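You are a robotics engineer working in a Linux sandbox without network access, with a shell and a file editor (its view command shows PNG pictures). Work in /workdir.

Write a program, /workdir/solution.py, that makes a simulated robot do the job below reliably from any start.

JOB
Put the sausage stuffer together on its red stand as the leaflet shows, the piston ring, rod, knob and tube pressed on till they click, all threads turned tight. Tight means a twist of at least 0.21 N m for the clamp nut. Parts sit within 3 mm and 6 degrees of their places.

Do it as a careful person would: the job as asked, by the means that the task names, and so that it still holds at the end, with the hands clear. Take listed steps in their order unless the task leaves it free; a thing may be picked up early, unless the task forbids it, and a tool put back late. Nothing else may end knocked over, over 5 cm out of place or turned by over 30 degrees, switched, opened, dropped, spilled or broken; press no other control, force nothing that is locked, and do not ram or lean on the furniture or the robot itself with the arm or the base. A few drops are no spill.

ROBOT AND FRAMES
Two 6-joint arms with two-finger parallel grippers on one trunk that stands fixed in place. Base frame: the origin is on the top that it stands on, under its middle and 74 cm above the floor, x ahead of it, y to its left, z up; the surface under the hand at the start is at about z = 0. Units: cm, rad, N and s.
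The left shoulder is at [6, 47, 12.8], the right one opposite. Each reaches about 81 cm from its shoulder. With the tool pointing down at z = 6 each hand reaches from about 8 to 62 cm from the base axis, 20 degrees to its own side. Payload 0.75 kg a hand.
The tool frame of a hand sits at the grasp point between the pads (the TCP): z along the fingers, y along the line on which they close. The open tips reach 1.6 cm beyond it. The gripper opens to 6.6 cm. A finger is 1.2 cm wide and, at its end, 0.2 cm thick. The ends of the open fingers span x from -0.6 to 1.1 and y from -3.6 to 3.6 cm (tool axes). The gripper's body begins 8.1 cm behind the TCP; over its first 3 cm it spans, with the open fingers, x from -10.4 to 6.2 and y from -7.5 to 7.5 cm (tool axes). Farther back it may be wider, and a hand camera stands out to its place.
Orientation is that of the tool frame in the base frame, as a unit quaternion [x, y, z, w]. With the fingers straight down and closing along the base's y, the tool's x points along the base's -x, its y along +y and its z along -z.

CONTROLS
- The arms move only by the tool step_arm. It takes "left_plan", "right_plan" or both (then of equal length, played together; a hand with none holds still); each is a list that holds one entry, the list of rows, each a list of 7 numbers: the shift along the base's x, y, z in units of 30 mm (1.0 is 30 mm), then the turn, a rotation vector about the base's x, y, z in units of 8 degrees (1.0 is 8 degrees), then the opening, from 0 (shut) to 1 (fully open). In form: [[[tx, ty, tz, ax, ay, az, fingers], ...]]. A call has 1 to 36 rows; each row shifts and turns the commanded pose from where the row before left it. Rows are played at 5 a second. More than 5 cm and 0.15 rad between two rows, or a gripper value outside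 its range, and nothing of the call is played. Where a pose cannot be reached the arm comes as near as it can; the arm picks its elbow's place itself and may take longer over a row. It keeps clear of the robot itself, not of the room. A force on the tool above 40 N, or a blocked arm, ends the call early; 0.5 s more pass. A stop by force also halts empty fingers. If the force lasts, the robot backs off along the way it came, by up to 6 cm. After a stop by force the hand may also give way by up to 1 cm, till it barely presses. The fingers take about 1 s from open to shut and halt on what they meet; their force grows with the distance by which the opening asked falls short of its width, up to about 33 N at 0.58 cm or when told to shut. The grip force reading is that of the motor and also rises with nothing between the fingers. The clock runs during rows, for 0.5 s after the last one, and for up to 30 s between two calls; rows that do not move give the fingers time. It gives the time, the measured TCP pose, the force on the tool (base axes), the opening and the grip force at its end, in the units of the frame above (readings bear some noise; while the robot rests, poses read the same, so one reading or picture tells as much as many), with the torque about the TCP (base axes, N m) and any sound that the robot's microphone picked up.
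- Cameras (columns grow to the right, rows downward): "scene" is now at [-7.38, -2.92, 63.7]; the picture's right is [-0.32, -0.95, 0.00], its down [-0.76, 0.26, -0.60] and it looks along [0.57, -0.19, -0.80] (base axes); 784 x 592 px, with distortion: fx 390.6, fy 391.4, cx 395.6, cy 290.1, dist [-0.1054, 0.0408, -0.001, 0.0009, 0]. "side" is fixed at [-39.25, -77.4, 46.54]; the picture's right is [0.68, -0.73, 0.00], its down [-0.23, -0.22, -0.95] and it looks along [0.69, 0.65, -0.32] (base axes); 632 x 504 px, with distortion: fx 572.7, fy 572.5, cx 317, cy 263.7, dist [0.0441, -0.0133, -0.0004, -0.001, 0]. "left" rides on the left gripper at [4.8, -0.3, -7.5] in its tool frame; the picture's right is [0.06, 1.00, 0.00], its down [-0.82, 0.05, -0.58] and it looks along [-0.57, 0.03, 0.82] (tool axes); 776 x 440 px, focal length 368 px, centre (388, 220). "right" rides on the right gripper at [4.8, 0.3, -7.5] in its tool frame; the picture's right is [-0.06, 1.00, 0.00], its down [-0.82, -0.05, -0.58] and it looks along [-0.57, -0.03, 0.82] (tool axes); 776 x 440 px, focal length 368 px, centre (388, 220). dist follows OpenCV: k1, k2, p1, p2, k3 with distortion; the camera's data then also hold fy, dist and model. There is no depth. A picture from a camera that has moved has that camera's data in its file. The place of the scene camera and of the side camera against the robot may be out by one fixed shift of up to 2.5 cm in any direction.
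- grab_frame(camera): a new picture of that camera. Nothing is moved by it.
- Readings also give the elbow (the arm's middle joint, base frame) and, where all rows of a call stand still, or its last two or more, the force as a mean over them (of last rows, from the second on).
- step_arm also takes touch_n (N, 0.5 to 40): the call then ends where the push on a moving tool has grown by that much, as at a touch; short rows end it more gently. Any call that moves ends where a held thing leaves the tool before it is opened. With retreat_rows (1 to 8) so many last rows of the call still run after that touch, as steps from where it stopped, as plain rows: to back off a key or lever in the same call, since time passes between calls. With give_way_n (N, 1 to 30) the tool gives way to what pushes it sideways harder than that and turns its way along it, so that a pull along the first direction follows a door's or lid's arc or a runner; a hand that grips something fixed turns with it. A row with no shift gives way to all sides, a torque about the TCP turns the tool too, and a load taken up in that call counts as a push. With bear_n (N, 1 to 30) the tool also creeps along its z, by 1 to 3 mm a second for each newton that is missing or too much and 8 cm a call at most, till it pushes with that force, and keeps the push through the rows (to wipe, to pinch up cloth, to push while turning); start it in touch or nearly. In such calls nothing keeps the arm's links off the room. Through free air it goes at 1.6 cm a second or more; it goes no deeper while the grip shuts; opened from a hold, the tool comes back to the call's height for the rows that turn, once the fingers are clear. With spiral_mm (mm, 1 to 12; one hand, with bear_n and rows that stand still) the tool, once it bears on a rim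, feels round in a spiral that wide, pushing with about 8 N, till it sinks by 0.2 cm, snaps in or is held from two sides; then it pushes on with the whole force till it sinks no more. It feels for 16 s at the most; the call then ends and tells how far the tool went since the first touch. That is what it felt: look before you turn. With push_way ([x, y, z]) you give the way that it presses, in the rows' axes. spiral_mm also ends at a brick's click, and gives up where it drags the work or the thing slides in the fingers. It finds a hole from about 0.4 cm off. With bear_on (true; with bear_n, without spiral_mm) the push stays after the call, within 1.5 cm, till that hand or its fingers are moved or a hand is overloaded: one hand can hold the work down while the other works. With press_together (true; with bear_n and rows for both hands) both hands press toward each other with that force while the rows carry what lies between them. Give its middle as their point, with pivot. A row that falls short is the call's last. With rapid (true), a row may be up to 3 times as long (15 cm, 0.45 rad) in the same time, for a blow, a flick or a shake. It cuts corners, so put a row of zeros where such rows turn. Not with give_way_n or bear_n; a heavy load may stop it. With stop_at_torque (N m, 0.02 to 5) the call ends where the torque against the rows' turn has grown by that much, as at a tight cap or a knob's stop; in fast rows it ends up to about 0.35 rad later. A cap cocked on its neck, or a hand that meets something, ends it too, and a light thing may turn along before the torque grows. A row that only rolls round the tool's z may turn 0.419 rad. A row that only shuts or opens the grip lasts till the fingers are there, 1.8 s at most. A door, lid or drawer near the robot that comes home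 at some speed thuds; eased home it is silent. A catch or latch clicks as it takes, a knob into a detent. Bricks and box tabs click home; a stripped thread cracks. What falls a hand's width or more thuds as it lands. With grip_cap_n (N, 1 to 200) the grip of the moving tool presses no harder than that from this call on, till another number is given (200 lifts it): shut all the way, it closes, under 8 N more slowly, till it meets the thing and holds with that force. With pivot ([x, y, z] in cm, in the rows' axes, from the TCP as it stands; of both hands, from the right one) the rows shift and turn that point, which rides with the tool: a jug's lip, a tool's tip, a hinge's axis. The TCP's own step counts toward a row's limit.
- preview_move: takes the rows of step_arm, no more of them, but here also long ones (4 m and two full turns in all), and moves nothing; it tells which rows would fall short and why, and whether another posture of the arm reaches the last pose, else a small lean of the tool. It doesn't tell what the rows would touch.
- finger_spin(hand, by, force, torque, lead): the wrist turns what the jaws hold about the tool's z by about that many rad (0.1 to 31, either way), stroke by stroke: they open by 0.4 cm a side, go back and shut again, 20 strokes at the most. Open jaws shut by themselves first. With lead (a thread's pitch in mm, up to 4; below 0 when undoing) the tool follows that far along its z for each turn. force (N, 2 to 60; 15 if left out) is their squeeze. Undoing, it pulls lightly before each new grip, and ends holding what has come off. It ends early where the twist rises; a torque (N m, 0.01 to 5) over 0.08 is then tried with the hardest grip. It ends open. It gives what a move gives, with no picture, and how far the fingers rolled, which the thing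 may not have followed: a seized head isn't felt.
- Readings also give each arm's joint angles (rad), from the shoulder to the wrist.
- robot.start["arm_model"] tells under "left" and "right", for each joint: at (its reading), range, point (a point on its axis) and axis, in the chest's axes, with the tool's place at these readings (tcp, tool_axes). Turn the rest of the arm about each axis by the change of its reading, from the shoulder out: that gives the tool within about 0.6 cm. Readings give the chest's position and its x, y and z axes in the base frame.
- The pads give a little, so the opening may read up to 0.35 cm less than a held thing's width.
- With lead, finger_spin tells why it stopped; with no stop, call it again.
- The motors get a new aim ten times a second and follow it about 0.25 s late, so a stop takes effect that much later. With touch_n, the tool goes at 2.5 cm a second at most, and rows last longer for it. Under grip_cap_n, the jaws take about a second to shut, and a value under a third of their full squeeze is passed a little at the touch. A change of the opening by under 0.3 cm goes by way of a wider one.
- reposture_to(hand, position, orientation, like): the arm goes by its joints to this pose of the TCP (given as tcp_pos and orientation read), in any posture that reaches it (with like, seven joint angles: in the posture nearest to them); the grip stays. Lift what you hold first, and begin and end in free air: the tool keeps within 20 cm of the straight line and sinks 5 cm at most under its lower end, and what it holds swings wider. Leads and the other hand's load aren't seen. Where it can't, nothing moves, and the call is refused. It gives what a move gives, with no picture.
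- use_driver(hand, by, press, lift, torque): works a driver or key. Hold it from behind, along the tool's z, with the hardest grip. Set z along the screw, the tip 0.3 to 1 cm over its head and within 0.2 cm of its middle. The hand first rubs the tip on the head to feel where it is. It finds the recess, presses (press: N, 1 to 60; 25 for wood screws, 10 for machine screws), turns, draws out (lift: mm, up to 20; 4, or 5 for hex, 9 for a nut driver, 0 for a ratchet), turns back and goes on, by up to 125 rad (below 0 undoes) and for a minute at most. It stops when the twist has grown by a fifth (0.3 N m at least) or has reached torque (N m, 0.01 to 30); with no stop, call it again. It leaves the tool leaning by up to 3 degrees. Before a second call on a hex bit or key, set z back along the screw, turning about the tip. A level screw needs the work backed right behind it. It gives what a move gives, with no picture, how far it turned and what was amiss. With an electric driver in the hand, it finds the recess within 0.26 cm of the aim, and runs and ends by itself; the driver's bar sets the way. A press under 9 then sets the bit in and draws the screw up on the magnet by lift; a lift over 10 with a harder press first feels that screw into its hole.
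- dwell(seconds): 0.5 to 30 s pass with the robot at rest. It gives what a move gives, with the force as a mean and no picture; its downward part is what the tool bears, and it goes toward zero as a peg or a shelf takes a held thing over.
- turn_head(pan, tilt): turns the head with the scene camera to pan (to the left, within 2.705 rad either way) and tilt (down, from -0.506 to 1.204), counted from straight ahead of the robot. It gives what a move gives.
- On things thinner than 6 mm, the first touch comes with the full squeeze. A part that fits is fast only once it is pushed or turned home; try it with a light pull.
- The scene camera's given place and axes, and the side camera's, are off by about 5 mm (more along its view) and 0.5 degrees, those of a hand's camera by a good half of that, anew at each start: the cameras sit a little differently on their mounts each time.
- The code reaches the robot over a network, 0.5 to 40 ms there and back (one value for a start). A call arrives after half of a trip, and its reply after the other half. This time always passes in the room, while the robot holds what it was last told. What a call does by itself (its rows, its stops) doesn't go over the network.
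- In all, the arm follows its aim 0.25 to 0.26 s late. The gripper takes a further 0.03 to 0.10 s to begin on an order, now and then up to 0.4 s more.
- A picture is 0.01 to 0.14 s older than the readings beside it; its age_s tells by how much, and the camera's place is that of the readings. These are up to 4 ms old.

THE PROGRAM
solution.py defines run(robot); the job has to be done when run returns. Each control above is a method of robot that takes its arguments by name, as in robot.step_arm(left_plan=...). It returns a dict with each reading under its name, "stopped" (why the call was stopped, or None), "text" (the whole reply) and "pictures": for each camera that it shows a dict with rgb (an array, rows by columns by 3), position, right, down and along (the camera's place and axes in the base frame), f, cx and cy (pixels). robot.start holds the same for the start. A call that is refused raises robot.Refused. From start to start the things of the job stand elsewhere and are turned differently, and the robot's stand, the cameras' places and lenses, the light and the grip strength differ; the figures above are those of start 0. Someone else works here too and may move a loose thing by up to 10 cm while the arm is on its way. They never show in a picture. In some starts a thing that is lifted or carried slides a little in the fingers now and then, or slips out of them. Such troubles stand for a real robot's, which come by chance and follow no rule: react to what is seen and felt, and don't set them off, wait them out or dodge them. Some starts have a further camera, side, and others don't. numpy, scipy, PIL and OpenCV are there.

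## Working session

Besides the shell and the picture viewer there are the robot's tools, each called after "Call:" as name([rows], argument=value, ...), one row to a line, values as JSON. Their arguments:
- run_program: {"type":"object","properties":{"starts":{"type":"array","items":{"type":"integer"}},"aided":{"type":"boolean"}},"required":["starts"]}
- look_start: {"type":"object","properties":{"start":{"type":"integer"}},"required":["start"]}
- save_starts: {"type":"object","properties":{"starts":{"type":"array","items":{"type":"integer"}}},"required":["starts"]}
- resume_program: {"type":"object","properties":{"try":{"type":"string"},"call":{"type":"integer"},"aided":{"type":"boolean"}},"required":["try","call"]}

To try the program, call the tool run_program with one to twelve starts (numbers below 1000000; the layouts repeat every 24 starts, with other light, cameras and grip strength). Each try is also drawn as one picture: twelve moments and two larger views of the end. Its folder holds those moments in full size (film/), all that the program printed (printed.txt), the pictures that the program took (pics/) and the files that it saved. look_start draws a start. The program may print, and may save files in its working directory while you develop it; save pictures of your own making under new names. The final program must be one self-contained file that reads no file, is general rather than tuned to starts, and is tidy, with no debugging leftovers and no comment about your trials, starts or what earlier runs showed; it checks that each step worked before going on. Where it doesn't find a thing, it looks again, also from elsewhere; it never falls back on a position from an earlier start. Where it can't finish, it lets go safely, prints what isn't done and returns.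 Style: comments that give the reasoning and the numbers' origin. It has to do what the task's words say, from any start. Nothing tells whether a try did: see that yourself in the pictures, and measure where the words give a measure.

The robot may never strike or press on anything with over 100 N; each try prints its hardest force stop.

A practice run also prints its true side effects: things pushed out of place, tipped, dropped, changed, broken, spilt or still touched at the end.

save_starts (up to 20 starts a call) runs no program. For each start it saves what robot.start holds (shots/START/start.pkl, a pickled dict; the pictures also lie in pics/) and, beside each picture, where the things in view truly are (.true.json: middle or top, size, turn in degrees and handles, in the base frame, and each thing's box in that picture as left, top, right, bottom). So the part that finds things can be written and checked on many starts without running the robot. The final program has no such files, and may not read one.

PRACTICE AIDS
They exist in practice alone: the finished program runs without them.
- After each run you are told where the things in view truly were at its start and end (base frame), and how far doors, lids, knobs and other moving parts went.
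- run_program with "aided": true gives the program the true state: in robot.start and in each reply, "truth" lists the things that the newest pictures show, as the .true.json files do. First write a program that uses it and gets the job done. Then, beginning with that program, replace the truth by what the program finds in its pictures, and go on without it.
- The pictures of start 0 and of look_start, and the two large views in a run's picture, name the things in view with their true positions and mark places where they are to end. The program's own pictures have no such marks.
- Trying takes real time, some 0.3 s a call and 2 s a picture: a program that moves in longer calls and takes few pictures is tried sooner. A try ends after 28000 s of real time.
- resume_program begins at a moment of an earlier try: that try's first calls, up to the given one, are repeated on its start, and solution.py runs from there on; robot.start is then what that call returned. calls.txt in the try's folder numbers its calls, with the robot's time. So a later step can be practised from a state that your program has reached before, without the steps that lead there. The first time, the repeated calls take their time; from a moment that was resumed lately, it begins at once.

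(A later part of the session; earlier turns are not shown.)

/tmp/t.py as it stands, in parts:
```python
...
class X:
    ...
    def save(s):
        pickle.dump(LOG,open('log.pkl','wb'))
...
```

```bash
cd /workdir; wc -l src/*.py; cat src/g_job.py
```

```text
  196 src/a_geo.py
   53 src/b_parts.py
  152 src/c_see.py
  232 src/c_see2.py
   71 src/d_kin.py
   83 src/d_kin2.py
   94 src/e_room.py
  257 src/f_arm.py
  756 src/g_job.py
   14 src/h_run.py
 1908 total
# ---------------------------------------------------------------- the job

# How far along the stand's axis (for the tube, the spout's) a part's underside is when it is home.
SEATS = {"seal": 4.6, "piston": 5.1, "ring": 6.0, "rod": 6.9, "barrel": 5.1, "yoke": 17.6,
         "bush": 17.66, "nut": 18.8, "knob": 20.73, "tube": 5.35}
CLICKING = "ring", "rod", "knob", "tube"

# Where a part can be held: the height on its axis that goes between the pads (0.5 cm from
# the fingertips), its width there, and the opening on the way down.
GRIPS = {
    "seal": [(0.65, 5.98, 6.6)],
    "piston": [(2.6, 2.22, 4.2), (0.45, 5.22, 6.6)],
    "ring": [(0.8, 5.17, 6.6)],
    "rod": [(9.5, 1.2, 3.6)],
    "barrel": [(9.5, 6.0, 6.6)],
    "yoke": [(0.85, 3.9, 5.6)],
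    "bush": [(1.8, 3.0, 4.6)],
    "nut": [(1.15, 2.88, 4.4)],
    "knob": [(2.15, 4.35, 6.0)],
    "tube": [(1.0, 3.05, 4.8), (5, 1.7, 3.2), (8, 1.6, 3.2)],
}
# The leans of the fingers against a part's axis (degrees) at which it can be put in: best,
# least and most. The rings go in with the hand upright between the tie rods; the barrel
# must leave its lower end in view; the tube goes on from the side, below the yoke.
LEANS = dict.fromkeys(GRIPS, (0, -50, 50)) | {
    "seal": (0, -5, 5), "ring": (0, -5, 5), "barrel": (20, 15, 60), "tube": (-55, -70, -50)}
REGRIP = 2.5  # the cost of putting a part down and gripping it anew: more than any lean within its range

# A part that slips goes down by up to 3 cm at once. Only these are long enough to stay held.
SLIP = {"rod": 3, "barrel": 3}

# Views of the stand for calibration, chosen so that every joint takes several angles:
# heading (from the direction in which the arm reaches), lean, sideways lean, TCP height.
STAND_VIEWS = [(0, 0, 0, 28), (0, 15, 0, 36), (0, 25, 0, 27), (0, 10, -25, 27), (-60, 10, 0, 27),
               (-100, -10, 0, 27), (-50, 0, 25, 27), (50, 15, 0, 27), (100, -10, 0, 27), (60, 0, -25, 27)]
# One picture shows some 25 cm of the table, so these cover what the arm reaches: the middle
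# first, then the fringe, where a dropped part may roll.
TABLE_SPOTS = [(22, -40), (42, -42), (44, -4), (20, -4), (8, -24), (52, -24), (34, -56), (28, 16)]

# The least share of a part's outline that has to lie on edges for it to count as seen.
# The clear barrel gives 0.55, the others 0.6 to 1, and an empty place up to 0.4.
SEEN = 0.47
# The twist to read at a tight nut is the 0.21 N m asked for and up to 0.1 of friction in the
# wrist. More is tried for, but the fingers slip at 0.35 to 0.6, by the strength of the grip.
ENOUGH_TWIST, TWIST = 0.33, 0.4
THREAD, PITCH = 0.75, 0.125  # how far above its seat a nut meets the thread, and the thread's pitch
ROUND_NUT = 4.6  # the opening at which turning fingers clear both the nut and the bush by 0.9 cm


def bearing(way):
    return np.degrees(np.arctan2(way[1], way[0]))


def kind_of(name):
    return name.split()[0]


def lean_of(held):
    return np.degrees(np.arctan2(-held[0, 2], -held[2, 2]))


def grasps(kind):
    """The ways to hold a part, the handiest first, as (cost, its pose in the tool frame, grip).
    Parts go to the pads' middle, 0.3 cm off the tool's axis; nuts go on the axis."""
    (best, least, most), ways = LEANS[kind], []
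    pad, body = shifted(0 if kind == "nut" else 0.3, 0, TIP - 0.5), part_points(kind)
    for (k, grip), lean in itertools.product(enumerate(GRIPS[kind]), range(-135, 136, 5)):
        # A leaning finger's corner dips by up to 0.3 cm, too near the step under the piston's boss.
        spot = shifted(z=grip[0] + 0.3 * (kind == "piston" and k == 0) * abs(np.sin(np.radians(2 * lean))))
        x, y, z = put(pad @ inv(spot @ downward(90, lean)), body).T
        if z.min() < -7 or (kind != "yoke" and (np.abs(y) > grip[2] / 2)[(z < TIP) & (np.abs(x) < 1.5)].any()):
            continue  # the part would meet the palm, or a wider stretch of it the fingers
        beyond = max(least - lean, lean - most, 0)
        cost = 0.2 * k + (REGRIP + 0.01 * beyond if beyond else 0.04 * abs(lean - best))
        ways += [(cost, pad @ inv(spot @ downward(heading, lean)), grip)
                 for heading in range(0, 360, 180 if kind == "yoke" else 15)]
    return sorted(ways, key=lambda way: way[0])


class Job:
    def __init__(self, robot):
        self.robot, self.room = robot, Room()
        self.arm = Arm(robot, "right", self.room)
        self.home = self.arm.q
        self.parts = {}  # name -> pose, loose or fitted, but not while held
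        self.last_seen = {}  # name -> place, of parts that have gone from there
        self.pictures = []  # of the table, before anything is moved
        # The part in the hand: (name, pose in the tool frame), that pose as it was gripped,
        # the pictures of it since, and the opening that frees it.
        self.held, self.gripped, self.views, self.opening = None, None, [], None
        self.wants_regrip = False
        self.clicked, self.disturbed = set(), set()  # names; a disturbed part can lie in any way
        self.failed_grasps = []  # tool poses, since the last one that worked

    @property
    def stand(self):
        return self.arm.calibration.stand

    def note(self, name, T):
        """Record where a part is, or with None that it isn't where it was."""
        if name in self.parts:
            self.last_seen[name] = self.parts.pop(name)[:2, 3]
        self.room.posts.pop(name, None)
        if T is not None:
            self.parts[name], self.room.posts[name] = T, part_posts(kind_of(name), T)

    def bodies(self, but=()):
        bodies = {name: (SOLIDS[kind_of(name)], T) for name, T in self.parts.items()}
        bodies["stand"] = SOLIDS["stand"], self.stand
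        if self.held:
            bodies[self.held[0]] = SOLIDS[kind_of(self.held[0])], self.arm.pose @ self.held[1]
        return [body for name, body in bodies.items() if name not in but]

    # ------------------------------------------------------------ looking round

    def view_of(self, point, turn, height):
        """Tool pose at this height from which `point` shows above the fingers in the picture."""
        camera = turn @ self.arm.mount
        ray = camera[:3, :3] @ [0, -0.2, 1]
        return shifted(*(point - ray * (point[2] - height - camera[2, 3]) / ray[2] - camera[:3, 3])) @ turn

    def overhead(self, point, turn):
        """A picture of `point` from well above, the camera turned by `turn` degrees from the
        arm's way. It comes in a list, which is empty if the arm can't get there."""
        arm = self.arm
        heading = bearing(point - arm.model.points[0]) + turn
        for lean, height in itertools.product((0, 15, 30, 45), (20, 26, 32)):
            q = arm.model.solve(self.view_of(point, downward(heading, lean), height))
            if q is not None and self.room.arm_gap(arm.model, q, hand_points(arm.OPEN)) > 2:
                arm.travel(q, opening=arm.OPEN)
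                return [arm.look()]
        return []

    def spot_from_head(self):
        """The head camera's picture and the stand's rough pose in it; the head turns if need be."""
        for pan in None, -0.6, 0, -0.3:
            if pan is not None:
                self.robot.turn_head(pan=pan, tilt=0.85)
            scene = Picture(self.robot.grab_frame(camera="scene")["pictures"]["scene"])
            scene.table = table_hue([scene])
            if (stand := find_stand(scene)) is not None:
                return scene, stand
        raise Stuck("the stand is nowhere to be seen")

    def calibrate(self):
        arm, frames, readings = self.arm, [], []
        scene, stand = self.spot_from_head()
        # The stand is known to 3 cm so far and the tall loose parts not at all: stay above them.
        self.room.posts["unknown"] = [(*stand[:2, 3], 40, TIE_ROD_TOP)]
        for heading, lean, sideways, height in STAND_VIEWS:
            turn = downward(bearing(stand[:3, 3] - arm.model.points[0]) + heading, lean) @ turned(x=-sideways)
            q = arm.model.solve(self.view_of(put(stand, 6 * UP), turn, height))
            if q is not None:
                arm.travel(q, opening=arm.OPEN)
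                frames.append(arm.frame())
                readings.append(arm.q)
        arm.calibration = Calibration(arm.model, measure_mount(frames, arm.mount, arm.width), stand, [3, 3, 0.2])
        mount = arm.calibration.mount
        pictures = [Picture(f, arm.calibration.camera(q), mount, arm.width) for f, q in zip(frames, readings)]
        arm.table = table_hue(pictures)
        for picture in pictures:
            picture.table = arm.table
        if arm.calibration.begin(pictures, readings) < 0.55:  # a right fit confirms about 0.8
            raise Stuck("the arm could not be calibrated on the stand")
        self.room.add_stand(self.stand)
        T = fit([scene], SOLIDS["stand"], spot_stand(scene, self.stand), spread(1.5, 0.5), (), (6, 4, 3, 2, 2))[0]
        scene.camera = self.stand @ inv(T) @ scene.camera
        self.pictures = [*pictures, scene]

    def free_cells(self):
        """Cells in which a loose part can lie: not in the robot, the stand, another part or the leaflet."""
        free = CELLS[:, 0] < self.room.leaflet_foot
        for name, posts in self.room.posts.items():
            if name not in ("clutter", "unknown", "hunted"):
                for x, y, radius, _ in posts:
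                    free &= np.hypot(CELLS[:, 0] - x, CELLS[:, 1] - y) > radius - 0.5
        return free

    def accept(self, name, found, merit):
        """Note the best of these candidates for a part, if it has more than this merit. Right ones
        have 0.43 and more and wrong ones up to 0.33; steel and clear plastic get 0.6 of that."""
        merit *= 0.6 if name in ("rod", "barrel") else 1
        self.note(name, max([(merit, None), *found], key=lambda candidate: candidate[0])[1])
        return name in self.parts

    def hunt(self, name):
        """Find a part that isn't where it was: round there, on the stand if it can have fallen
        on that, then all over the table. A plain rest on the table is the likelier, and the more
        pictures show nothing better, the fainter a likeness is followed up."""
        kind, pictures, seat = kind_of(name), [], self.place(name)[:3, 3]
        spots = [np.r_[spot, 0] for spot in [self.last_seen.get(name), *TABLE_SPOTS] if spot is not None]
        if norm((spots[0] - seat)[:2]) < 12:
            spots.insert(1, seat)
        self.room.posts["hunted"] = [(*spots[0][:2], 13, 2 * middle_of(kind)[2, 3]), (*seat[:2], 8, seat[2] + 5)]
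        anyhow = name in self.disturbed
        self.disturbed.add(name)
        rests = resting(kind) + laid_out(kind) * (kind in ("seal", "ring", "rod")) if anyhow else laid_out(kind)
        on_stand = put(self.stand, grid(span(5, 0.8), span(8, 0.8), seat[2] + np.arange(0, 5, 0.8)))
        around = grid(span(16, 0.8), span(16, 0.8), [0.7, 1.5, 2.5, 3.5])
        for spot in spots:
            new = [picture for turn in (0, 70, -70) for picture in self.overhead(spot, turn)]
            if not new:
                continue
            pictures += new
            found = search(pictures, kind, rests, self.free_cells(), self.bodies())
            if anyhow and not self.accept(name, found, 0.55):
                places = np.vstack([on_stand, spot * [1, 1, 0] + around])
                found += search_askew(new, kind, places[places[:, 0] < self.room.leaflet_foot], self.bodies())
            if self.accept(name, found, max(0.5 - 0.025 * len(pictures), 0.38)):
                del self.room.posts["hunted"]
                return
        raise Stuck(f"the {name} is nowhere to be seen")

    def survey(self):
        """Find the leaflet's foot, the parts (the plainest first), and what else covers the table."""
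        def bare_table():
            like, weight = plan_view(self.pictures, "table", 0)
            return (like * (weight > 0)).max(0) > 0.3, weight.sum(0) > 0.2

        behind = bare_table()[0][:, np.abs(CELLS_Y - self.stand[1, 3]) < 14].mean(1) < 0.3
        self.room.leaflet_foot = min(CELLS_X[behind & (CELLS_X > self.stand[0, 3] + 7)], default=np.inf) - 0.6
        for spot in TABLE_SPOTS[:4]:
            self.pictures += self.overhead(np.r_[spot, 0], 0)
        names = "barrel", "yoke", "tube", "seal", "ring", "rod", "piston", "knob", "bush", "nut 1", "nut 2"
        for name in [name for name in names if name not in self.parts]:
            kind = kind_of(name)
            self.accept(name, search(self.pictures, kind, laid_out(kind), self.free_cells(), self.bodies()), 0.38)
        for name in [name for name in names if name not in self.parts]:
            self.hunt(name)
        bare, seen = bare_table()
        free = cv2.erode(self.free_cells().reshape(bare.shape).astype(np.uint8), np.ones((7, 7), np.uint8))
        self.room.posts["clutter"] = [(CELLS_X[2 * i], CELLS_Y[2 * j], 0.3, CLUTTER_TOP)
                                      for i, j in np.argwhere(((free > 0) & ~bare & seen)[::2, ::2])]
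        self.pictures = []
        del self.room.posts["unknown"]

    # ------------------------------------------------------------ picking

    def rise(self, name, tool):
        """How far above this tool pose the fingertips are well clear of the part."""
        return 2.5 + self.room.posts[name][0][3] - put(tool, TIP * UP)[2]

    def plan_grasp(self, name, without=()):
        """The best way to hold a part where it lies, handy and well clear of all but the named
        things: (cost, its pose, that in the tool frame, grip). With no way there is only the cost."""
        arm, kind, best = self.arm, kind_of(name), (np.inf,)
        poses = [self.parts[name]]
        if kind in SYMMETRIC and abs(poses[0][2, 2]) < 0.5:  # lying, so either end can be its top
            poses.append(poses[0] @ middle_of(kind) @ turned(y=180) @ inv(middle_of(kind)))
        on_rack = put(poses[0], part_points(kind))[:, 2].min() > 0.5
        for (cost, held, grip), T in itertools.product(grasps(kind), poses):
            tool, points = T @ inv(held), hand_points(grip[2])
            sunk = max(-put(tool, points)[:, 2].min(), 0)  # a part that lies low is gripped that much higher
            tool = shifted(z=sunk) @ tool
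            cost += 2 * abs(tool[2, 1]) + 3 * sunk + 2 * sum(
                norm(twist_to(tool, failed) / [2, 2, 2, 0.5, 0.5, 0.5]) < 1 for failed in self.failed_grasps)
            if cost >= best[0] or abs(tool[2, 1]) > 0.3 or sunk > 0.55:
                continue
            q = arm.model.solve(tool)
            if q is None or arm.model.solve(shifted(z=self.rise(name, tool) + 1) @ tool, q) is None:
                continue
            gap = self.room.arm_gap(arm.model, q, points, [name, *without, "clutter"])
            soft = gap if on_rack else self.room.arm_gap(arm.model, q, points, [name, *without])
< truncated lines 275-440 >
...  raise BadGrip(f"the {name} is held by its wide end")
        self.opening = release or self.opening
        for turn in (0, 180) if name == "yoke" else range(0, 360, 3):
            place = target @ turned(z=turn)
            gap, q = self.room_at(place, hover + 1)
            if gap > 0.3:
                cost = max(0, 1.5 - gap) ** 2 + 0.1 * abs(q[5]) + 2 * (place @ inv(self.steered))[2, 2]
                best = min(best, (cost, place), key=lambda option: option[0])
        if best[1] is None:
            raise BadGrip(f"the {name} needs another grip")
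        self.carry_to(best[1] @ shifted(z=hover))
        self.arm.heard = ""
        return best[1]

    def observe(self, place, onto=None):
        """Measure the held part, the stand, and the loose part that it goes `onto`, from here.
        Returns the goal to steer the part to."""
        picture = self.arm.look()
        self.measure_held(picture)
        if onto and self.check(onto, picture):
            place[:2, 3] = self.parts[onto][:2, 3]
        if self.room_at(place, 0)[0] < 0.05:
            raise Stuck(f"the {self.held[0]} has shifted in the fingers")
        return self.sight_stand(picture) @ place

    def height(self, goal):
        return (inv(goal) @ self.arm.pose @ self.steered)[2, 3]

    def lower(self, goal, height, pace=0.4):
        """Aim the part at this height before its goal. Returns the height that it comes to."""
        self.arm.move(goal @ shifted(z=height) @ inv(self.steered), pace, free=False)
        return self.height(goal)

    def line_up(self, goal, height):
        held = self.steered
        self.arm.settle(goal @ shifted(z=height) @ inv(held), -goal[:3, 2], 0.055, held[:3, 3])

    def rub(self, goal, height):
        """Bear on a rim and circle. Friction holds the part back, so its circle is a small one."""
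        k = np.arange(17)
        circle = 0.3 * np.sin(k * np.pi / 16) * np.array([np.cos(0.9 * k), np.sin(0.9 * k)])
        path = [self.arm.model.solve(goal @ shifted(x, y, height) @ inv(self.steered), self.arm.q) for x, y in circle.T]
        self.arm.follow([q for q in path if q is not None], 1.5, free=False)
        return self.height(goal)

    def enter(self, place, gate, onto=None, tries=12):
        """Get the part past a rim that it meets `gate` cm before its place. If it lands on the
        rim, rub it about; then lift it, measure again and try ever farther to the sides.
        A loose part that it goes `onto` would be dragged by rubbing. The piston is measured each
        time; the rod's end is half hidden by now, so only when it may have been pushed aside."""
        passed = max(gate - 0.52, 0.33)  # a snap fit begins to bind at 0.2
        for k in range(tries):
            aside = 0.035 * np.sqrt(max(k - 1, 0)) * np.array([np.cos(2.4 * k), np.sin(2.4 * k)])
            goal = self.observe(place, onto if onto == "piston" or k % 3 == 2 else None) @ shifted(*aside)
            self.line_up(goal, gate + 0.4)
            height = self.lower(goal, gate - 0.85)
            if height > passed and not onto:
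                height = self.rub(goal, gate - 0.85)
            if height < passed or "snap" in self.arm.heard:
                return goal
            self.lower(goal, gate + 1)
        raise BadGrip(f"the {self.held[0]} doesn't go in")

    def seat(self, goal):
        """Set the part down on its seat, with a push of about 5 N, and of 10 if it stays short."""
        if self.lower(goal, -0.3) > 0.2 and self.lower(goal, -0.7) > 0.4:
            raise BadGrip(f"the {self.held[0]} doesn't go home")

    def press(self, goal):
        """Push the part home till it clicks, with 30 N at the most. The arm gives 10 to 20 N
        for each cm of overtravel."""
        arm = self.arm
        for depth in np.arange(0.2, 2.1, 0.3):
            if "snap" in arm.heard or arm.force @ goal[:3, 2] > 30:
                break
            self.lower(goal, -depth)
        if "snap" not in arm.heard:
            self.lower(goal, 2.5)
            raise Stuck(f"the {self.held[0]} doesn't click")
        self.clicked.add(self.held[0])

    def let_go(self, T, back=4, way=UP):
        """Leave the part at T, draw back and check it. Returns the picture."""
        arm, name = self.arm, self.held[0]
        arm.grip(self.opening)
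        self.held = None
        self.note(name, T)
        arm.withdraw(back * way)
        try:
            return self.confirm(name)
        except Stuck:
            self.note(name, None)
            raise

    def confirm(self, name, doubt=0.15):
        """A picture that shows a fitted part in its place: from here, or else from above."""
        for turn in None, 0, 70, -70:
            for picture in [self.arm.look()] if turn is None else self.overhead(self.parts[name][:3, 3], turn):
                if self.check(name, picture, doubt):
                    return picture
        raise Stuck(f"the {name} isn't in its place")

    def check(self, name, picture, doubt=0.15):
        """Whether the picture shows a fitted part in its place. Its record is set right."""
        fix = self.sight_stand(picture)
        T, share = seek(picture, SOLIDS[kind_of(name)], fix @ self.parts[name],
                        spread([doubt, doubt, 0.05], 0.3), self.bodies([name]))
        if share > SEEN:
            self.note(name, inv(fix) @ T)
        return share > SEEN

    # ------------------------------------------------------------ the leaflet's steps
    # A gate is the height above its seat at which a part meets a rim, and follows from the outlines.

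    def place(self, name, over=None):
        """Where a part belongs on the stand, or at that height in line with the part `over`."""
        side = {"nut 1": -1, "nut 2": 1}.get(name, 0)
        axis = {"tube": SPOUT, "yoke": turned(z=90)}.get(name, shifted(y=side * TIE_ROD_Y))
        T = self.stand @ axis @ shifted(z=SEATS[kind_of(name)])
        if over:
            T[:2, 3] = self.parts[over][:2, 3]
        return T

    def is_home(self, name):
        """Whether a part that had to be looked for has turned up in its place."""
        T = inv(self.place(name)) @ self.parts[name]
        square = T[2, 2] > 0.99 and (name != "yoke" or abs(T[0, 0]) > 0.99)
        down = -0.3 < T[2, 3] < 0.3 + THREAD * (kind_of(name) == "nut")
        return square and down and norm(T[:2, 3]) < 0.7 and (name in self.clicked or name not in CLICKING)

    def fit_seal(self):
        """The cup has no room for fingers beside the seal, so it is let in from the rim."""
        place = self.bring(self.place("seal"), 4.5)
        goal = self.observe(place)
        self.line_up(goal, 2.2)
        self.lower(goal, 1.75)
        self.let_go(place)

    def fit_piston(self):
        place = self.bring(self.place("piston"), 4, 3.4)
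        goal = self.observe(place)
        self.line_up(goal, 0.6)
        self.seat(goal)
        self.let_go(place)

    def fit_ring(self):
        """A landing on the rim tips it between the pads, so each try gets a fresh grip."""
        place = self.bring(self.place("ring", "piston"), 4, 5.6)
        self.press(self.enter(place, 0.76, "piston", tries=1))
        self.check("piston", self.let_go(place))

    def fit_rod(self):
        place = self.bring(self.place("rod", "piston"), 5.5, 3)
        goal = self.enter(place, 1.55, "piston")
        self.lower(goal, 0)
        self.press(goal)
        self.let_go(place)

    def centre_piston(self):
        """The barrel has 1 mm of play round the piston and 2.5 mm in the cup, so the piston has
        to be in the cup's middle. The rod serves as a handle to set it there."""
        for tries_left in range(4, -1, -1):
            self.confirm("piston", doubt=0.3)
            for name in "ring", "rod":
                self.note(name, self.place(name, "piston"))
            if norm(twist_to(self.stand, self.parts["piston"])[:2]) < 0.15 or not tries_left:
                return
            try:
                self.pick("rod", 0.4)
                goal = self.observe(self.place("rod"))
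                self.line_up(goal, 0.4)
                self.seat(goal)
            finally:
                if self.held:
                    self.note("piston", self.place("piston"))
                    self.let_go(self.place("rod"))

    def fit_barrel(self):
        """A landing on the ring drags the piston aside, so it isn't tried for long."""
        place = self.bring(self.place("barrel", "piston"), 18.5)
        goal = self.observe(place)
        self.lower(goal, 12, 1.5)
        self.arm.move(goal @ shifted(z=3.5) @ inv(self.steered))
        self.seat(self.enter(place, 1.6, "piston", tries=2))
        self.let_go(place, 9)

    def fit_yoke(self):
        """It passes the push rod, the tie rods' ends, and the shoulders below their threads."""
        place = self.bring(self.place("yoke"), 6.2, 5)
        goal = self.observe(place)
        self.line_up(goal, 4.7)
        self.lower(goal, 3.8)
        self.enter(place, 3.16)
        self.seat(self.enter(place, 1.2))
        self.check("rod", self.let_go(place, 6))

    def fit_bush(self):
        """It goes over the rod first, and then takes the rod along to the yoke's hole."""
        place = self.bring(self.place("bush", "rod"), 6.2, 4)
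        self.lower(self.enter(place, 4.2, "rod"), 1.9)
        place = pose(self.place("bush", "yoke")[:3, 3], place[:3, :3])
        self.seat(self.enter(place, 1.14))
        self.check("rod", self.let_go(place, 5))

    def fit_nut(self):
        """It slips over the tie rod's end and comes to rest where the thread begins."""
        place = self.bring(self.place(self.held[0]), 4.5, 3.8)
        self.lower(self.enter(place, 1.96), THREAD)
        self.let_go(place @ shifted(z=THREAD))

    def fit_knob(self):
        place = self.bring(self.place("knob", "bush"), 4, 5.4)
        self.press(self.enter(place, 1.17, "rod"))
        self.let_go(place)

    def fit_tube(self):
        place = self.bring(self.place("tube"), 3.2)
        self.press(self.enter(place, 1.2))
        self.let_go(place, 5, -self.arm.pose[:3, 2])

    def mount(self, name):
        if self.held and (self.wants_regrip or self.held[0] != name):
            self.lay_down()
        if not self.held:
            # A neighbour that went astray while it was put aside would be an unseen obstacle.
            for lost in sorted(({name} | (self.last_seen.keys() - self.clicked)) - self.parts.keys()):
                self.hunt(lost)
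            if self.is_home(name):
                return
            if name == "barrel":
                self.centre_piston()
            if name == "knob":  # tightening has shifted the yoke, and the bush and the rod with it
                self.confirm("bush")
            first = self.first_to_move(name)
            self.pick(first, 5 if first == "rod" else 2.5)  # the rod stands deep in its block
        if self.held[0] != name:
            raise Stuck(f"the {self.held[0]} has to be put aside first")
        getattr(self, "fit_" + kind_of(name))()

    # ------------------------------------------------------------ the nuts' threads

    def upright(self, nut, wrist):
        """Joints for the upright hand round a nut at this point, with the last joint at `wrist`."""
        q = self.arm.model.solve(shifted(*nut) @ shifted(z=0.6 + TIP) @ downward(0))
        if q is None:
            raise Stuck("a nut is out of reach")
        return np.r_[q[:5], wrist]

    def sight_nut(self, name):
        """Look at a nut from above. Returns the point to steer to, and its height above its seat."""
        arm = self.arm
        arm.grip(ROUND_NUT)
        arm.travel(self.upright(self.parts[name][:3, 3] + 3 * UP, arm.q[5]))
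        picture = arm.look()
        fix = self.sight_stand(picture)
        T, share = seek(picture, SOLIDS["nut"], fix @ self.parts[name],
                        spread([0.05, 0.05, 0.3], 0.2), self.bodies([name]))
        if share < SEEN:
            raise Stuck(f"{name} isn't on its tie rod")
        self.note(name, inv(fix) @ T)
        return T[:3, 3], self.parts[name][2, 3] - SEATS["nut"]

    def stroke(self, nut, angle, step, torque):
        """Wind the open hand back, grip the nut and turn it. False if the twist ended the stroke.
        Slipping fingers push the hand aside and rolling lets it creep, so it is centred twice."""
        arm = self.arm

        def centre():
            arm.settle(arm.model.true(self.upright(nut + 0.15 * UP, arm.q[5])), -UP, 0.2)

        arm.grip(ROUND_NUT)
        centre()
        arm.grip(ROUND_NUT)
        arm.roll(2.8 - angle - arm.aim[5], 0.4)  # the wrist ends at 3.1 rad
        centre()
        arm.grip(0)
        if not 2.5 < arm.width < 3.1:
            raise Stuck("the fingers missed a nut")
        arm.move(shifted(z=-0.15) @ arm.pose, free=False)
        return arm.roll(angle, step, stop_at_torque=torque)

    def run_down(self, name):
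        """Spin a nut down till it is just above the yoke, so that the yoke stays level."""
        nut, height = self.sight_nut(name)
        advance = PITCH * 5.6 / (2 * np.pi)
        for k in range(round((min(height, 0.8) - 0.15) / advance)):
            if not self.stroke(nut - k * advance * UP, 5.6, 0.4, 0.15):
                break
        if self.sight_nut(name)[1] > 0.55:
            raise Stuck(f"{name} hasn't gone down its thread")

    def tighten(self, name):
        """Turn a nut till the twist rises, and on in small steps till it is enough."""
        arm, nut, twist = self.arm, self.sight_nut(name)[0], 0
        for _ in range(8):
            if twist < ENOUGH_TWIST and not self.stroke(nut, 4, 0.12, 0.3):
                for _ in range(6):
                    if twist < TWIST:
                        arm.roll(0.035, 0.04)
                        twist = max(twist, arm.twist)
        if self.sight_nut(name)[1] > 0.5 or twist < ENOUGH_TWIST:
            raise Stuck(f"{name} doesn't come tight")

    # ------------------------------------------------------------ mishaps

    def leave(self):
        """Put down what is held, and take the open hand back to where it began."""
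        if self.held:
            self.lay_down()
        self.arm.travel(self.home, opening=self.arm.OPEN)
        self.held = None

    def attempt(self, step, *args):
        """Try a step till it works. A part that keeps failing gets a fresh grip."""
        for k in range(10):
            try:
                getattr(self, step)(*args)
                return True
            except Stuck as trouble:
                print(f"{' '.join((step, *args))}: {trouble}")
                self.wants_regrip = isinstance(trouble, BadGrip) or k % 2 == 1
                if isinstance(trouble, Dropped):
                    if self.held:
                        self.last_seen[self.held[0]] = (self.arm.pose @ self.held[1])[:2, 3]
                    self.held, self.arm.opening = None, self.opening
        return False
```

```bash
cd /workdir; sed -n 272,445p src/g_job.py; cat src/h_run.py
```

```text
        """The part itself, or a loose neighbour if putting that aside gains more than a fresh grip costs."""
        options = [(self.plan_grasp(name)[0], name)]
        if options[0][0] > REGRIP:
            options += [(self.plan_grasp(name, [other])[0] + REGRIP, other) for other, T in self.parts.items()
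                        if norm((T - self.parts[name])[:2, 3]) < 15 and norm((T - self.stand)[:2, 3]) > TIE_ROD_Y + 1]
        return min(options, key=lambda option: option[0])[1]

    def sight_loose(self, name, guess):
        """A last look at a part before it is gripped: as it was thought to rest, or else tipped.
        One picture overstates an error in depth about twofold, so half of that is taken back."""
        picture = self.arm.look()
        for tilt, least in (0.3, SEEN), (5, SEEN + 0.15):
            doubt = spread([0.45, 0.45, 0.2], [tilt, tilt, 3])
            T, share = seek(picture, SOLIDS[kind_of(name)], guess, doubt, self.bodies())
            if share > least:
                ray = (T - picture.camera)[:3, 3]
                return pose(0.5 * ray * (guess - T)[2, 3] / ray[2]) @ T
        raise Stuck(f"the {name} has been moved")

    def pick(self, name, lift=2.5):
        arm, (cost, *plan) = self.arm, self.plan_grasp(name)
        if cost == np.inf:
            self.note(name, None)  # it may have been seen wrongly
            raise Stuck(f"the {name} can't be reached")
        T, held, (z, width, opening) = plan
        self.failed_grasps.append(T @ inv(held))
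        rise = self.rise(name, T @ inv(held))
        arm.travel(arm.model.solve(shifted(z=rise) @ T @ inv(held)), opening=opening)
        # Till it is in the hand, any mishap means that the part has to be looked for again.
        self.note(name, None)
        T = self.sight_loose(name, T)
        self.disturbed.add(name)
        for _ in range(3):  # a joint that sticks can take the descent too far off for a low rim
            arm.settle(shifted(z=rise - 2) @ T @ inv(held), -UP, 0.12)
            arm.move(T @ inv(held), 0.6)
            if norm(twist_to(T @ inv(held), arm.pose)[:3]) < 0.25:
                break
        arm.grip(0)
        if abs(arm.width - width + 0.15) > 0.45:  # the pads give by about 0.15 cm
            arm.grip(opening)
            raise Stuck(f"the {name} could not be gripped")
        held = inv(arm.pose) @ T
        held[1, 3] -= put(held, z * UP)[1]  # the jaws centre it
        self.held, self.gripped, self.views, self.opening = (name, held), held, [], opening
        self.failed_grasps = []
        arm.withdraw(lift * UP)

    def plan_rest(self):
        """A free place on the table for the held part, from which it can be picked up as needed:
        the tube lying, the others as upright as the hand allows, their top towards the arm."""
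        arm, held, kind = self.arm, self.steered, kind_of(self.held[0])
        points, body, shoulder = hand_points(self.opening), part_points(kind), arm.model.points[0]
        spots = grid(np.arange(12, 46, 2), np.arange(-42, 6, 2), [0])
        spots = spots[np.argsort(np.abs(norm(spots - shoulder, axis=1) - 42))]  # the handiest reach
        rests = laid_out(kind) * (kind == "tube") + [turned(y=tilt) for tilt in range(0, 130, 10)]
        for rest, margin in itertools.product(rests, (4, 2.5, 1.5)):
            rest = min((rest @ turned(z=spin) for spin in range(0, 360, 3)), key=lambda R: (R @ inv(held))[2, 2])
            rest = shifted(z=-put(rest, np.vstack([body, put(inv(held), points[len(HAND_BODY):])]))[:, 2].min()) @ rest
            room = min(margin, put(rest @ inv(held), HAND_BODY)[:, 2].min() - 0.2)
            if room < 0.5:
                continue
            for spot, turn in itertools.product(spots, (180, 135, 225, 90, 270, 0)):
                T = shifted(*spot) @ turned(z=bearing(spot - shoulder) + turn) @ rest
                if self.room.gap(put(T, body)) < 0.5 * margin + 1:
                    continue
                low, high = (arm.model.solve(shifted(z=z) @ T @ inv(held)) for z in (0, 4))
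                if low is not None and high is not None and self.room.arm_gap(arm.model, low, points) > room:
                    return T
        return None

    def lay_down(self):
        """Put the held part on the table, if the way it is held allows that."""
        name, arm, T = self.held[0], self.arm, self.plan_rest()
        if T is not None:
            self.carry_to(shifted(z=4) @ T)
            self.measure_held(arm.look())
            arm.move(T @ inv(self.steered), 0.6, free=False)
            arm.grip(self.opening)
            self.held = None
            self.note(name, T)
            arm.withdraw(self.rise(name, arm.pose) * UP)
            if name != "tube" and T[2, 2] < 0.99:  # it has toppled, one way or the other
                self.note(name, None)

    # ------------------------------------------------------------ steering a held part

    @property
    def steered(self):
        """The held part's pose in the tool frame. A ring that has tipped between the pads is taken
        as level: it rights itself as it lands, while a leaning hand would meet the tie rods."""
        name, held = self.held
        if name not in ("seal", "ring"):
            return held
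        middle = pose((held @ middle_of(name))[:3, 3])
        return middle @ turned(y=-lean_of(held)) @ inv(middle) @ held

    def measure_held(self, picture):
        """Measure how the part lies in the fingers. It stays put in the pictures while what is
        behind it changes, so all of them are fitted together. Only if that clearly fails is it
        taken to have slid or slipped, or else to have tipped about the line between the pads."""
        (name, held), tool = self.held, self.arm.pose
        solids, others = SOLIDS[kind_of(name)], self.bodies([name])
        # A short part's tilt hardly shows; it is known better from how it stood on the table.
        tilt = 1 if name in ("rod", "barrel", "yoke", "tube") else 0.15

        def doubt(shift, turn):
            A = carry(put(tool, TIP * UP), (tool @ held)[:3, 3])
            return A @ spread(shift, turn, tool) @ A.T

        def sought(tip, down):
            wide = doubt([0.35, 0.06, 0.45], [tilt, tip, 1.5]) + spread([0, 0, 0.3 * down], 0)
            return seek(picture, solids, shifted(z=-0.8 * down) @ tool @ held, wide, others)

        for view in self.views:
            view.camera = picture.camera
        self.views.append(picture)
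        T = fit(self.views, solids, tool @ self.gripped, doubt([0.12, 0.05, 0.15], [tilt, tilt, 1]),
                others, (10, 6, 4, 3, 2, 2), tool @ held)[0]
        share = picture.evidence(solids, T, others, 2)[2]
        slid = max((sought(tilt, down) for down in {0, SLIP.get(name, 0)}), key=lambda found: found[1])
        for loose, better in slid, sought(8, 0):
            # A long part's sides match wherever it is along them, so its slip shows less.
            if better > share + (0.06 if name in SLIP else 0.14):
                T, share, self.gripped, self.views = loose, better, inv(tool) @ loose, [picture]
        self.held = name, inv(tool) @ T

    def sight_stand(self, picture):
        """The shift from where the model has the stand to where this picture shows it."""
        doubt = self.arm.calibration.play(self.arm.q, self.stand[:3, 3], 0.001)
        T = fit([picture], SOLIDS["stand"], self.stand, doubt, self.bodies(["stand"]), (6, 4, 3, 2, 2))[0]
        return T @ inv(self.stand)

    def room_at(self, goal, hover):
        """The hand's gap when the part is at its goal, and the joints there. There is none if the
        part leans too far in the fingers, or the arm doesn't reach from `hover` cm before the goal.
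        The fingertips are meant to be close."""
        arm, points, (name, held) = self.arm, hand_points(self.opening), self.held
        _, least, most = LEANS[kind_of(name)]
        q = arm.model.solve(goal @ inv(self.steered)) if least - 10 < lean_of(held) < most + 10 else None
        if q is None or arm.model.solve(goal @ shifted(z=hover) @ inv(self.steered), q) is None:
            return -np.inf, None
        between_fingers = [] if name == "tube" else ["rod", "barrel"]
        return self.room.arm_gap(arm.model, q, points[points[:, 2] < -2], ["clutter", *between_fingers]), q

    def carry_to(self, T):
        """Carry the held part to T, with room below for it to slip wherever the reach allows."""
        name, held = self.held
        body, slip = part_points(kind_of(name)), SLIP.get(name, 0)
        loads = [put(held, np.vstack([body, body - down * UP])) for down in (slip, slip / 2)] if slip else []
        self.arm.travel(self.arm.model.solve(T @ inv(self.steered)), [*loads, put(held, body)])

    def bring(self, target, hover, release=None):
        """Carry the held part to `hover` cm before its target, turned about its axis so that the
        hand has most room there. Returns the target so turned."""
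        name, best = self.held[0], (np.inf, None)
        self.measure_held(self.arm.look())
        if release and release < self.arm.width:
            raise BadGrip(f"the {name} is held by its wide end")
        self.opening = release or self.opening
        for turn in (0, 180) if name == "yoke" else range(0, 360, 3):
            place = target @ turned(z=turn)
            gap, q = self.room_at(place, hover + 1)
            if gap > 0.3:
                cost = max(0, 1.5 - gap) ** 2 + 0.1 * abs(q[5]) + 2 * (place @ inv(self.steered))[2, 2]
                best = min(best, (cost, place), key=lambda option: option[0])
        if best[1] is None:
            raise BadGrip(f"the {name} needs another grip")
        self.carry_to(best[1] @ shifted(z=hover))
        self.arm.heard = ""
        return best[1]

    def observe(self, place, onto=None):
        """Measure the held part, the stand, and the loose part that it goes `onto`, from here.
        Returns the goal to steer the part to."""
# One nut alone only rocks the yoke on the barrel, so the first to be tightened is taken twice.
STEPS = [("calibrate",), ("survey",),
         *[("mount", name) for name in ("seal", "piston", "ring", "rod", "barrel", "yoke", "bush")],
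         *[(step, name) for name in ("nut 1", "nut 2") for step in ("mount", "run_down")],
         *[("tighten", name) for name in ("nut 2", "nut 1", "nut 2")],
         ("mount", "knob"), ("mount", "tube")]


def run(robot):
    job = Job(robot)
    left = list(itertools.dropwhile(lambda step: job.attempt(*step), STEPS))
    if not job.attempt("leave"):
        left.append(("leave",))
    print("Not done: " + ", ".join(map(" ".join, left)) if left else "The stuffer is together.")
```

```bash
cd /workdir; cat src/f_arm.py; cat src/b_parts.py
```

```text
# ---------------------------------------------------------------- moving

class Stuck(Exception):
    """An attempt that can't be finished."""


class Dropped(Stuck):
    """The part has left the fingers."""


class BadGrip(Stuck):
    """The part can't be fitted the way it is held."""


class Arm:
    """One arm, commanded in true poses.

    Friction and sag make each joint stop short of its aim, so the aim is set ahead of the
    wanted angle. What this model misses is followed, from move to move, by a Kalman filter.
    """

    # In rad, from the gap between aim and reading: friction, its growth with the load, and the sag.
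    FRICTION = np.array([2, 9.5, 8.5, 3, 5, 4]) * 1e-3
    FRICTION_BY_LOAD = np.array([0, 3.7, 0, 0, 0, 0]) * 1e-3
    SAG_BY_LOAD = np.array([0, -8, -3.7, 0, 0, 0]) * 1e-3
    SCATTER = 0.003
    OPEN = 6.6

    def __init__(self, robot, side, room):
        self.robot, self.side, self.room = robot, side, room
        self.model = Kinematics(robot.start["arm_model"][side], np.array(robot.start["chest position"]))
        self.opening = self.OPEN  # as asked; `width` is as read
        self.way = np.zeros(6)  # the direction in which each joint last moved
        self.heard = ""  # all sounds since this was last cleared
        self.read(robot.start)
        self.start_over()
        self.mount = inv(self.read_pose) @ Picture(robot.start["pictures"][side]).camera
        self.calibration = self.table = None

    def start_over(self):
        """The robot has taken the measured pose as its command, with the sag made up for."""
        sag = self.SAG_BY_LOAD * self.model.load(self.q)
        self.aim, self.miss_doubt = self.q.copy(), spread(0.2, 0.4)
        self.miss = -np.linalg.solve(self.to_joints(self.q), sag)

    def read(self, reply):
        """Take the joint angles (good to 0.5 mrad) sharpened by the TCP's reading (0.1 mm, 1 mrad)."""
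        self.reply, self.width = reply, reply[self.side + "_gripper_width"]
        self.force, self.twist = np.array(reply[self.side + "_force"]), reply[self.side + "_ft_torque"][2]
        *axis, w = reply[self.side + "_orientation"]
        self.read_pose = pose(reply[self.side + "_tcp_pos"], rot(unit(np.array(axis)) * 2 * np.arctan2(norm(axis), w)))
        q = np.array(reply[self.side + "_joint angles"])[JOINTS]
        T, J = self.model.jacobian(q)
        weighted = J.T / np.repeat([0.012, 0.001], 3) ** 2
        self.q = q + np.linalg.solve(weighted @ J + np.eye(6) / 0.0005 ** 2, weighted @ twist_to(self.read_pose, T))

    @property
    def pose(self):
        return self.model.true(self.q)

    def frame(self):
        return self.robot.grab_frame(camera=self.side)["pictures"][self.side]

    def look(self):
        mount = self.calibration.mount
        picture = Picture(self.frame(), self.pose @ mount, mount, self.width)
        picture.table = self.table
        return picture

    def play(self, twists, **options):
        """Play twists of the commanded pose as rows. False if the stop that was asked for came."""
        rows = [[*(t[:3] / 3), *(np.degrees(t[3:]) / 8), self.opening / self.OPEN] for t in twists]
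        for first in range(0, len(rows), 36):
            try:
                self.read(self.robot.step_arm(**{self.side + "_plan": [rows[first:first + 36]]}, **options))
            except self.robot.Refused as refusal:
                raise Stuck(f"a move was refused: {refusal}") from None
            why, self.heard = self.reply["stopped"], self.heard + str(self.reply.get("heard", ""))
            if why or "commanded pose is now" in self.reply["text"]:
                self.start_over()
            if "out of reach" in self.reply["text"]:  # the rest of the rows weren't played
                self.way, self.miss_doubt = np.zeros(6), spread(0.2, 0.4)
                self.aim = self.ahead(self.q, self.way)
                raise Stuck("the arm fell short of a pose")
            if (why and "left the tool" in why) or (self.opening == 0 and self.width < 0.3):
                raise Dropped("there is nothing between the fingers")
            if why and ("passed its limit" in why or not options):
                raise Stuck("the arm ran into something")
            if why:
                return False
        return True

    def send(self, aims):
        """Go through joint aims, one to a row where a row's limits (5 cm, 0.15 rad) allow."""
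        twists, last = [], self.model.forward(self.aim)[0]
        for aim in aims:
            T = self.model.forward(aim)[0]
            step = twist_to(T, last)
            n = int(max(norm(step[:3]) / 4.9, norm(step[3:]) / 0.147)) + 1
            twists += [step / n] * n
            last, self.aim = T, aim
        self.play(twists)

    def to_joints(self, q):
        """Matrix from `miss` (a shift along the base's axes, a turn about the tool's) to joint angles."""
        T, J = self.model.jacobian(q)
        G = inv(J)
        return np.c_[G[:, :3], G[:, 3:] @ T[:3, :3]]

    def ahead(self, q, way):
        """The aim at which joints that move in these directions come to rest at q."""
        load = self.model.load(q)
        friction = self.FRICTION + self.FRICTION_BY_LOAD * np.abs(load)
        return q + way * friction + self.SAG_BY_LOAD * load + self.to_joints(q) @ self.miss

    def learn(self, moved, travel):
        """Update `miss` from the joints that have just moved freely. It drifts by about
        3 mrad a joint for each radian of travel."""
        G = self.to_joints(self.q)
        self.miss_doubt += inv(G) @ np.diag(0.003 ** 2 * (travel + 0.05)) @ inv(G).T
        H, error = G[moved], np.clip(self.aim - self.ahead(self.q, self.way), -0.015, 0.015)[moved]
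        gain = self.miss_doubt @ H.T @ inv(H @ self.miss_doubt @ H.T + self.SCATTER ** 2 * np.eye(len(H)))
        self.miss += gain @ error
        self.miss_doubt -= gain @ H @ self.miss_doubt

    def follow(self, path, pace, free=True):
        """Go through joint vectors at `pace` cm a row. `free`: nothing is touched on the way."""
        aims, aim, first, wanted, run = [], self.aim, self.q, self.q, np.zeros(6)
        for start, end in zip([self.q, *path], path):
            move = self.model.jacobian((start + end) / 2)[1] @ (end - start)
            n = int(max(norm(move[:3]) / pace, norm(move[3:]) / min(0.13, 0.06 * pace))) + 1
            for q in np.linspace(start, end, n + 1)[1:]:
                # A joint is thrown into reverse only for more than an encoder's step.
                step = q - wanted
                moves = (step * self.way > 0) | (np.abs(step) > 0.0015)
                run = np.where(moves, step + run * (run * step > 0), run)
                self.way, wanted = np.where(moves, np.sign(step), self.way), np.where(moves, q, wanted)
                aim = np.where(moves, self.ahead(q, self.way), aim)
                aims.append(aim)
        self.send(aims)
        if free:
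            self.learn(np.abs(run) > 0.012, np.abs(self.q - first))

    def move(self, goal, pace=1.5, free=True, partly=False):
        """Go along the straight line to a pose, or with `partly` as far as it is in reach."""
        start, path = self.pose, [self.q]
        move = twist_to(goal, start)
        n = int(max(norm(move[:3]) / pace, norm(move[3:]) / 0.1)) + 1
        while len(path) <= n and (q := self.model.solve(nudge(start, move * len(path) / n), path[-1])) is not None:
            path.append(q)
        if len(path) <= n and not partly:
            raise Stuck("a pose is out of reach")
        self.follow(path[1:], 1.01 * pace, free)

    def withdraw(self, shift):
        self.move(pose(shift) @ self.pose, 0.9, partly=True)

    def settle(self, goal, way, tolerance, point=(0, 0, 0)):
        """Come to `goal` ready to go on along `way`, with the tool's `point` within the tolerance
        of that line and 2 mm along it. Joints stick and then jump, so a correction takes a
        run-up of 12 mrad, and each move still scatters by 0.6 mm: it is repeated till one is good."""
        self.move(goal)
        q, miss = self.model.solve(goal, self.q), self.miss.copy()
        if q is None:
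            raise Stuck("a pose is out of reach")
        rate = np.linalg.solve(self.model.jacobian(q)[1], np.r_[way, 0, 0, 0])
        for _ in range(10):
            error = put(goal, point) - put(self.pose, point)
            if norm(np.cross(error, way)) < tolerance and abs(error @ way) < 0.2:
                break
            if norm((self.miss - miss)[:3]) > 0.7:  # the model is never that far out
                self.miss = miss
                raise Stuck("something is in the hand's way")
            self.way = np.where(rate > 0, 1, -1)
            back = self.ahead(q - self.way * np.maximum(0.4 * np.abs(rate), 0.012), -self.way)
            self.send([back, back, self.ahead(q, self.way), self.ahead(q, self.way)])
            self.learn(self.way != 0, np.zeros(6))

    def grip(self, opening):
        """Move the fingers. The aim goes to the middle of the joints' friction first, so that
        the arm neither presses nor creeps when it is shaken."""
        self.opening, self.way = float(np.clip(opening, 0, self.OPEN)), np.zeros(6)
        self.send([self.ahead(self.q, self.way)] * 2)

    def roll(self, angle, step, **options):
        """Turn the last joint alone, by `step` rad a row."""
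        axis = self.model.forward(self.aim)[0][:3, :3] @ rot(-self.miss[3:]) @ UP
        self.aim = self.aim + angle * np.eye(6)[5]
        self.miss[3:] = rot(-angle * UP) @ self.miss[3:]
        n = int(abs(angle) / step) + 1
        return self.play([np.r_[0, 0, 0, axis * angle / n]] * n, **options)

    def column(self, q):
        """Postures above this one, every 3 cm: straight up while the arm reaches, then lifted at the shoulder."""
        nodes, T = [q], self.model.true(q)
        while len(nodes) < 10 and (q := self.model.solve(shifted(z=3 * len(nodes)) @ T, q)) is not None:
            nodes.append(q)
        return nodes + [nodes[-1] - [0, 0.05 * k, 0, 0, 0, 0] for k in range(1, 11 - len(nodes))]

    def route(self, ups, downs, free):
        """The shortest way up one column, across by free postures and down the other (A*).
        Across, the joints move evenly, if need be by way of postures scattered round the columns."""
        def length(a, b):
            return norm((b - a) * [40, 40, 30, 10, 15, 5], axis=-1)  # cm that a radian moves the hand

        dice = np.random.default_rng(0)
        vias = [q for q in dice.choice(ups + downs, 400) + dice.normal(0, 0.3, (400, 6)) if self.model.allows(q)]
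        nodes = np.array(downs + ups + vias)
        toll = np.r_[3 * np.arange(len(downs)), 3 * np.arange(len(ups)), [12] * len(vias)]
        todo, rest = {k for k, q in enumerate(nodes) if free(q)}, length(nodes, downs[0])
        queue = [(toll[k] + rest[k], toll[k], [k]) for k in sorted(todo) if 0 <= k - len(downs) < len(ups)]
        heapq.heapify(queue)
        rest[:len(downs)] = 0
        for _ in range(4000 if min(todo, default=np.inf) < len(downs) else 0):
            if not queue:
                break
            _, cost, way = heapq.heappop(queue)
            a, b = nodes[way[-2:][0]], nodes[way[-1]]
            if way[-1] not in todo or not all(map(free, np.linspace(a, b, int(length(a, b) / 1.5) + 2))):
                continue
            if way[-1] < len(downs):
                # Doubled corners give the lagging arm time to reach them.
                return ups[1:way[0] - len(downs)] + list(np.repeat(nodes[way], 2, axis=0)) + downs[:way[-1]][::-1]
            todo.remove(way[-1])
            costs = cost + length(b, nodes) + toll
            for k in todo:
                heapq.heappush(queue, (costs[k] + rest[k], costs[k], way + [k]))
        return None

    def travel(self, q_goal, loads=(np.zeros((0, 3)),), opening=None):
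        """Go by a clear way, with the first of `loads` (points in the tool frame) for which there
        is one. On the move the arm strays by up to 1 cm, so narrow ways are taken slowly, and a
        narrow end from rest."""
        def gap(q):
            return self.room.arm_gap(self.model, q, points, ["clutter"])

        def free(q):
            return gap(q) > margin and put(self.model.true(q), points)[:, 2].min() > CLUTTER_TOP + margin

        if q_goal is None:
            raise Stuck("a pose is out of reach")
        for load, margin in itertools.product(loads, (1.5, 1.0, 0.5)):
            points = np.vstack([hand_points(max(self.width, opening or 0)), load])
            if path := self.route(self.column(self.q), self.column(q_goal), free):
                break
        else:
            raise Stuck("there is no clear way for the arm")
        end = []
        while gap(path[-1]) <= margin:
            end.insert(0, path.pop())
        self.opening = opening or self.opening
        self.follow(path, margin * (1.7 if len(load) else 2.3))
        if end:
            self.settle(self.model.true(path[-1]), -UP, 0.15)
            self.follow(end, 1.0)


# ---------------------------------------------------------------- the kit

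# All sizes were measured by fitting these outlines to close-up pictures from many sides.
# A part's origin is the middle of its underside, z its axis. The stand's origin is on the
# table under the cup, with the spout towards -x and the tie rods along y.
TIE_ROD_Y, TIE_ROD_TOP = 5.41, 20.76
SPOUT = shifted(z=3.0) @ turned(y=-90)

SOLIDS = {
    "stand": [
        Slab(4.97, 7.48, 0.2, 0.6),
        Lathe([(3.606, 0.6), (3.606, 6.38), (3.247, 6.38), (3.247, 4.6), (1.144, 4.6), (0, 4.6)],
              blind=[0]),
        Lathe([(1.54, 3), (1.54, 5.26), (1.064, 5.26), (1.064, 6.555), (0.65, 6.555), (0.65, 3.5)],
              SPOUT, blind=[0, 5]),
        *[Lathe([(0.39, 0.6), (0.39, TIE_ROD_TOP), (0, TIE_ROD_TOP)], shifted(y=y), blind=[0])
          for y in (-TIE_ROD_Y, TIE_ROD_Y)],
        *[Lathe([(0.476, 0.6), (0.476, 0.975), (0, 0.975)], shifted(x, y))
          for x in (-3.72, 3.72) for y in (-6.22, 6.22)]],
    "seal": [Lathe([(2.09, 0), (2.99, 0), (2.99, 0.5), (2.09, 0.5), (2.09, 0)], blind=[4])],
    "piston": [Lathe([(0, 0), (2.615, 0), (2.615, 0.85), (1.99, 0.85), (1.99, 1.66), (1.11, 1.66),
                      (1.11, 3.4), (0.6, 3.4), (0.6, 1.5)], blind=[8])],
    "ring": [Lathe([(2.05, 0), (2.592, 0), (2.592, 0.7), (2.05, 0.7), (2.05, 0)], blind=[4])],
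    "rod": [Lathe([(0, 0), (0.485, 0), (0.607, 0.12), (0.607, 14.88), (0.485, 15), (0, 15)], blind=[3])],
    "barrel": [Lathe([(2.68, 0), (3.01, 0), (3.01, 12.5), (2.68, 12.5), (2.68, 0)], blind=[0, 4])],
    "yoke": [
        Slab(7.1, 1.98, 1.2, 1.15),  # its edges are rounded, and show half a mm below its top
        *[Lathe([(r, 1.15), (0, 1.15)], shifted(x))
          for x, r in ((0, 1.05), (TIE_ROD_Y, 0.47), (-TIE_ROD_Y, 0.47))]],
    "bush": [Lathe([(0, 0), (0.9, 0), (0.9, 1.14), (1.5, 1.14), (1.5, 2), (0.64, 2), (0.64, 0)],
                   blind=[6])],
    "nut": [Lathe([(0, 0), (0.835, 0), (0.835, 0.56), (1.44, 0.56), (1.44, 1.6), (0.39, 1.6),
                   (0.39, 0)], blind=[6])],
    "knob": [Lathe([(0, 0), (1.4, 0), (1.4, 1.6), (2.2, 1.6), (2.2, 2.67), (1.0, 3.3),
                    (0, 3.35)], blind=[5])],
    "tube": [Lathe([(0, 0), (1.58, 0), (1.58, 1.6), (1.4, 1.6), (0.9, 2.8), (0.78, 10), (0, 10)],
                   blind=[3, 4])],
}
SYMMETRIC = "seal", "ring", "rod", "barrel", "yoke"  # the same either way up


def finger_corners(opening, side):
    """Corners of a finger's outline in the tool frame, fitted to pictures at four openings:
    the tip's two corners, and a point up the inner and up the outer edge."""
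    corners = np.array([(0.85, 0.02, 1.6), (-0.165, 0, 1.57), (-2.156, 0.552, -4), (1.587, 1.572, -2)])
    return (corners + [0, opening / 2, 0]) * [1, side, 1]


def finger_edges(opening):
    fingers = [finger_corners(opening, side) for side in (-1, 1)]
    return [Wires([c[[i, j]] for c in fingers for i, j in ((0, 1), (1, 2), (0, 3))], 16)]
```

```bash
cd /workdir; python3 -c "
from PIL import Image, ImageDraw
import glob,os
fs=[f for f in sorted(glob.glob('runs/039_start214/pics/*_right.png')) if 141<=int(os.path.basename(f)[:3])<=198]
print(fs)
W,H=517,293
im=Image.new('RGB',(W*3,H*((len(fs)+2)//3)))
for i,f in enumerate(fs):
    p=Image.open(f).resize((W,H)); ImageDraw.Draw(p).text((5,5),os.path.basename(f),fill='yellow')
    im.paste(p,((i%3)*W,(i//3)*H))
im.save('/tmp/m214.png')
"
```

```text
['runs/039_start214/pics/141_right.png', 'runs/039_start214/pics/143_right.png', 'runs/039_start214/pics/147_right.png', 'runs/039_start214/pics/161_right.png', 'runs/039_start214/pics/164_right.png', 'runs/039_start214/pics/169_right.png', 'runs/039_start214/pics/171_right.png', 'runs/039_start214/pics/178_right.png', 'runs/039_start214/pics/181_right.png', 'runs/039_start214/pics/189_right.png', 'runs/039_start214/pics/191_right.png', 'runs/039_start214/pics/194_right.png', 'runs/039_start214/pics/196_right.png', 'runs/039_start214/pics/198_right.png']
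```

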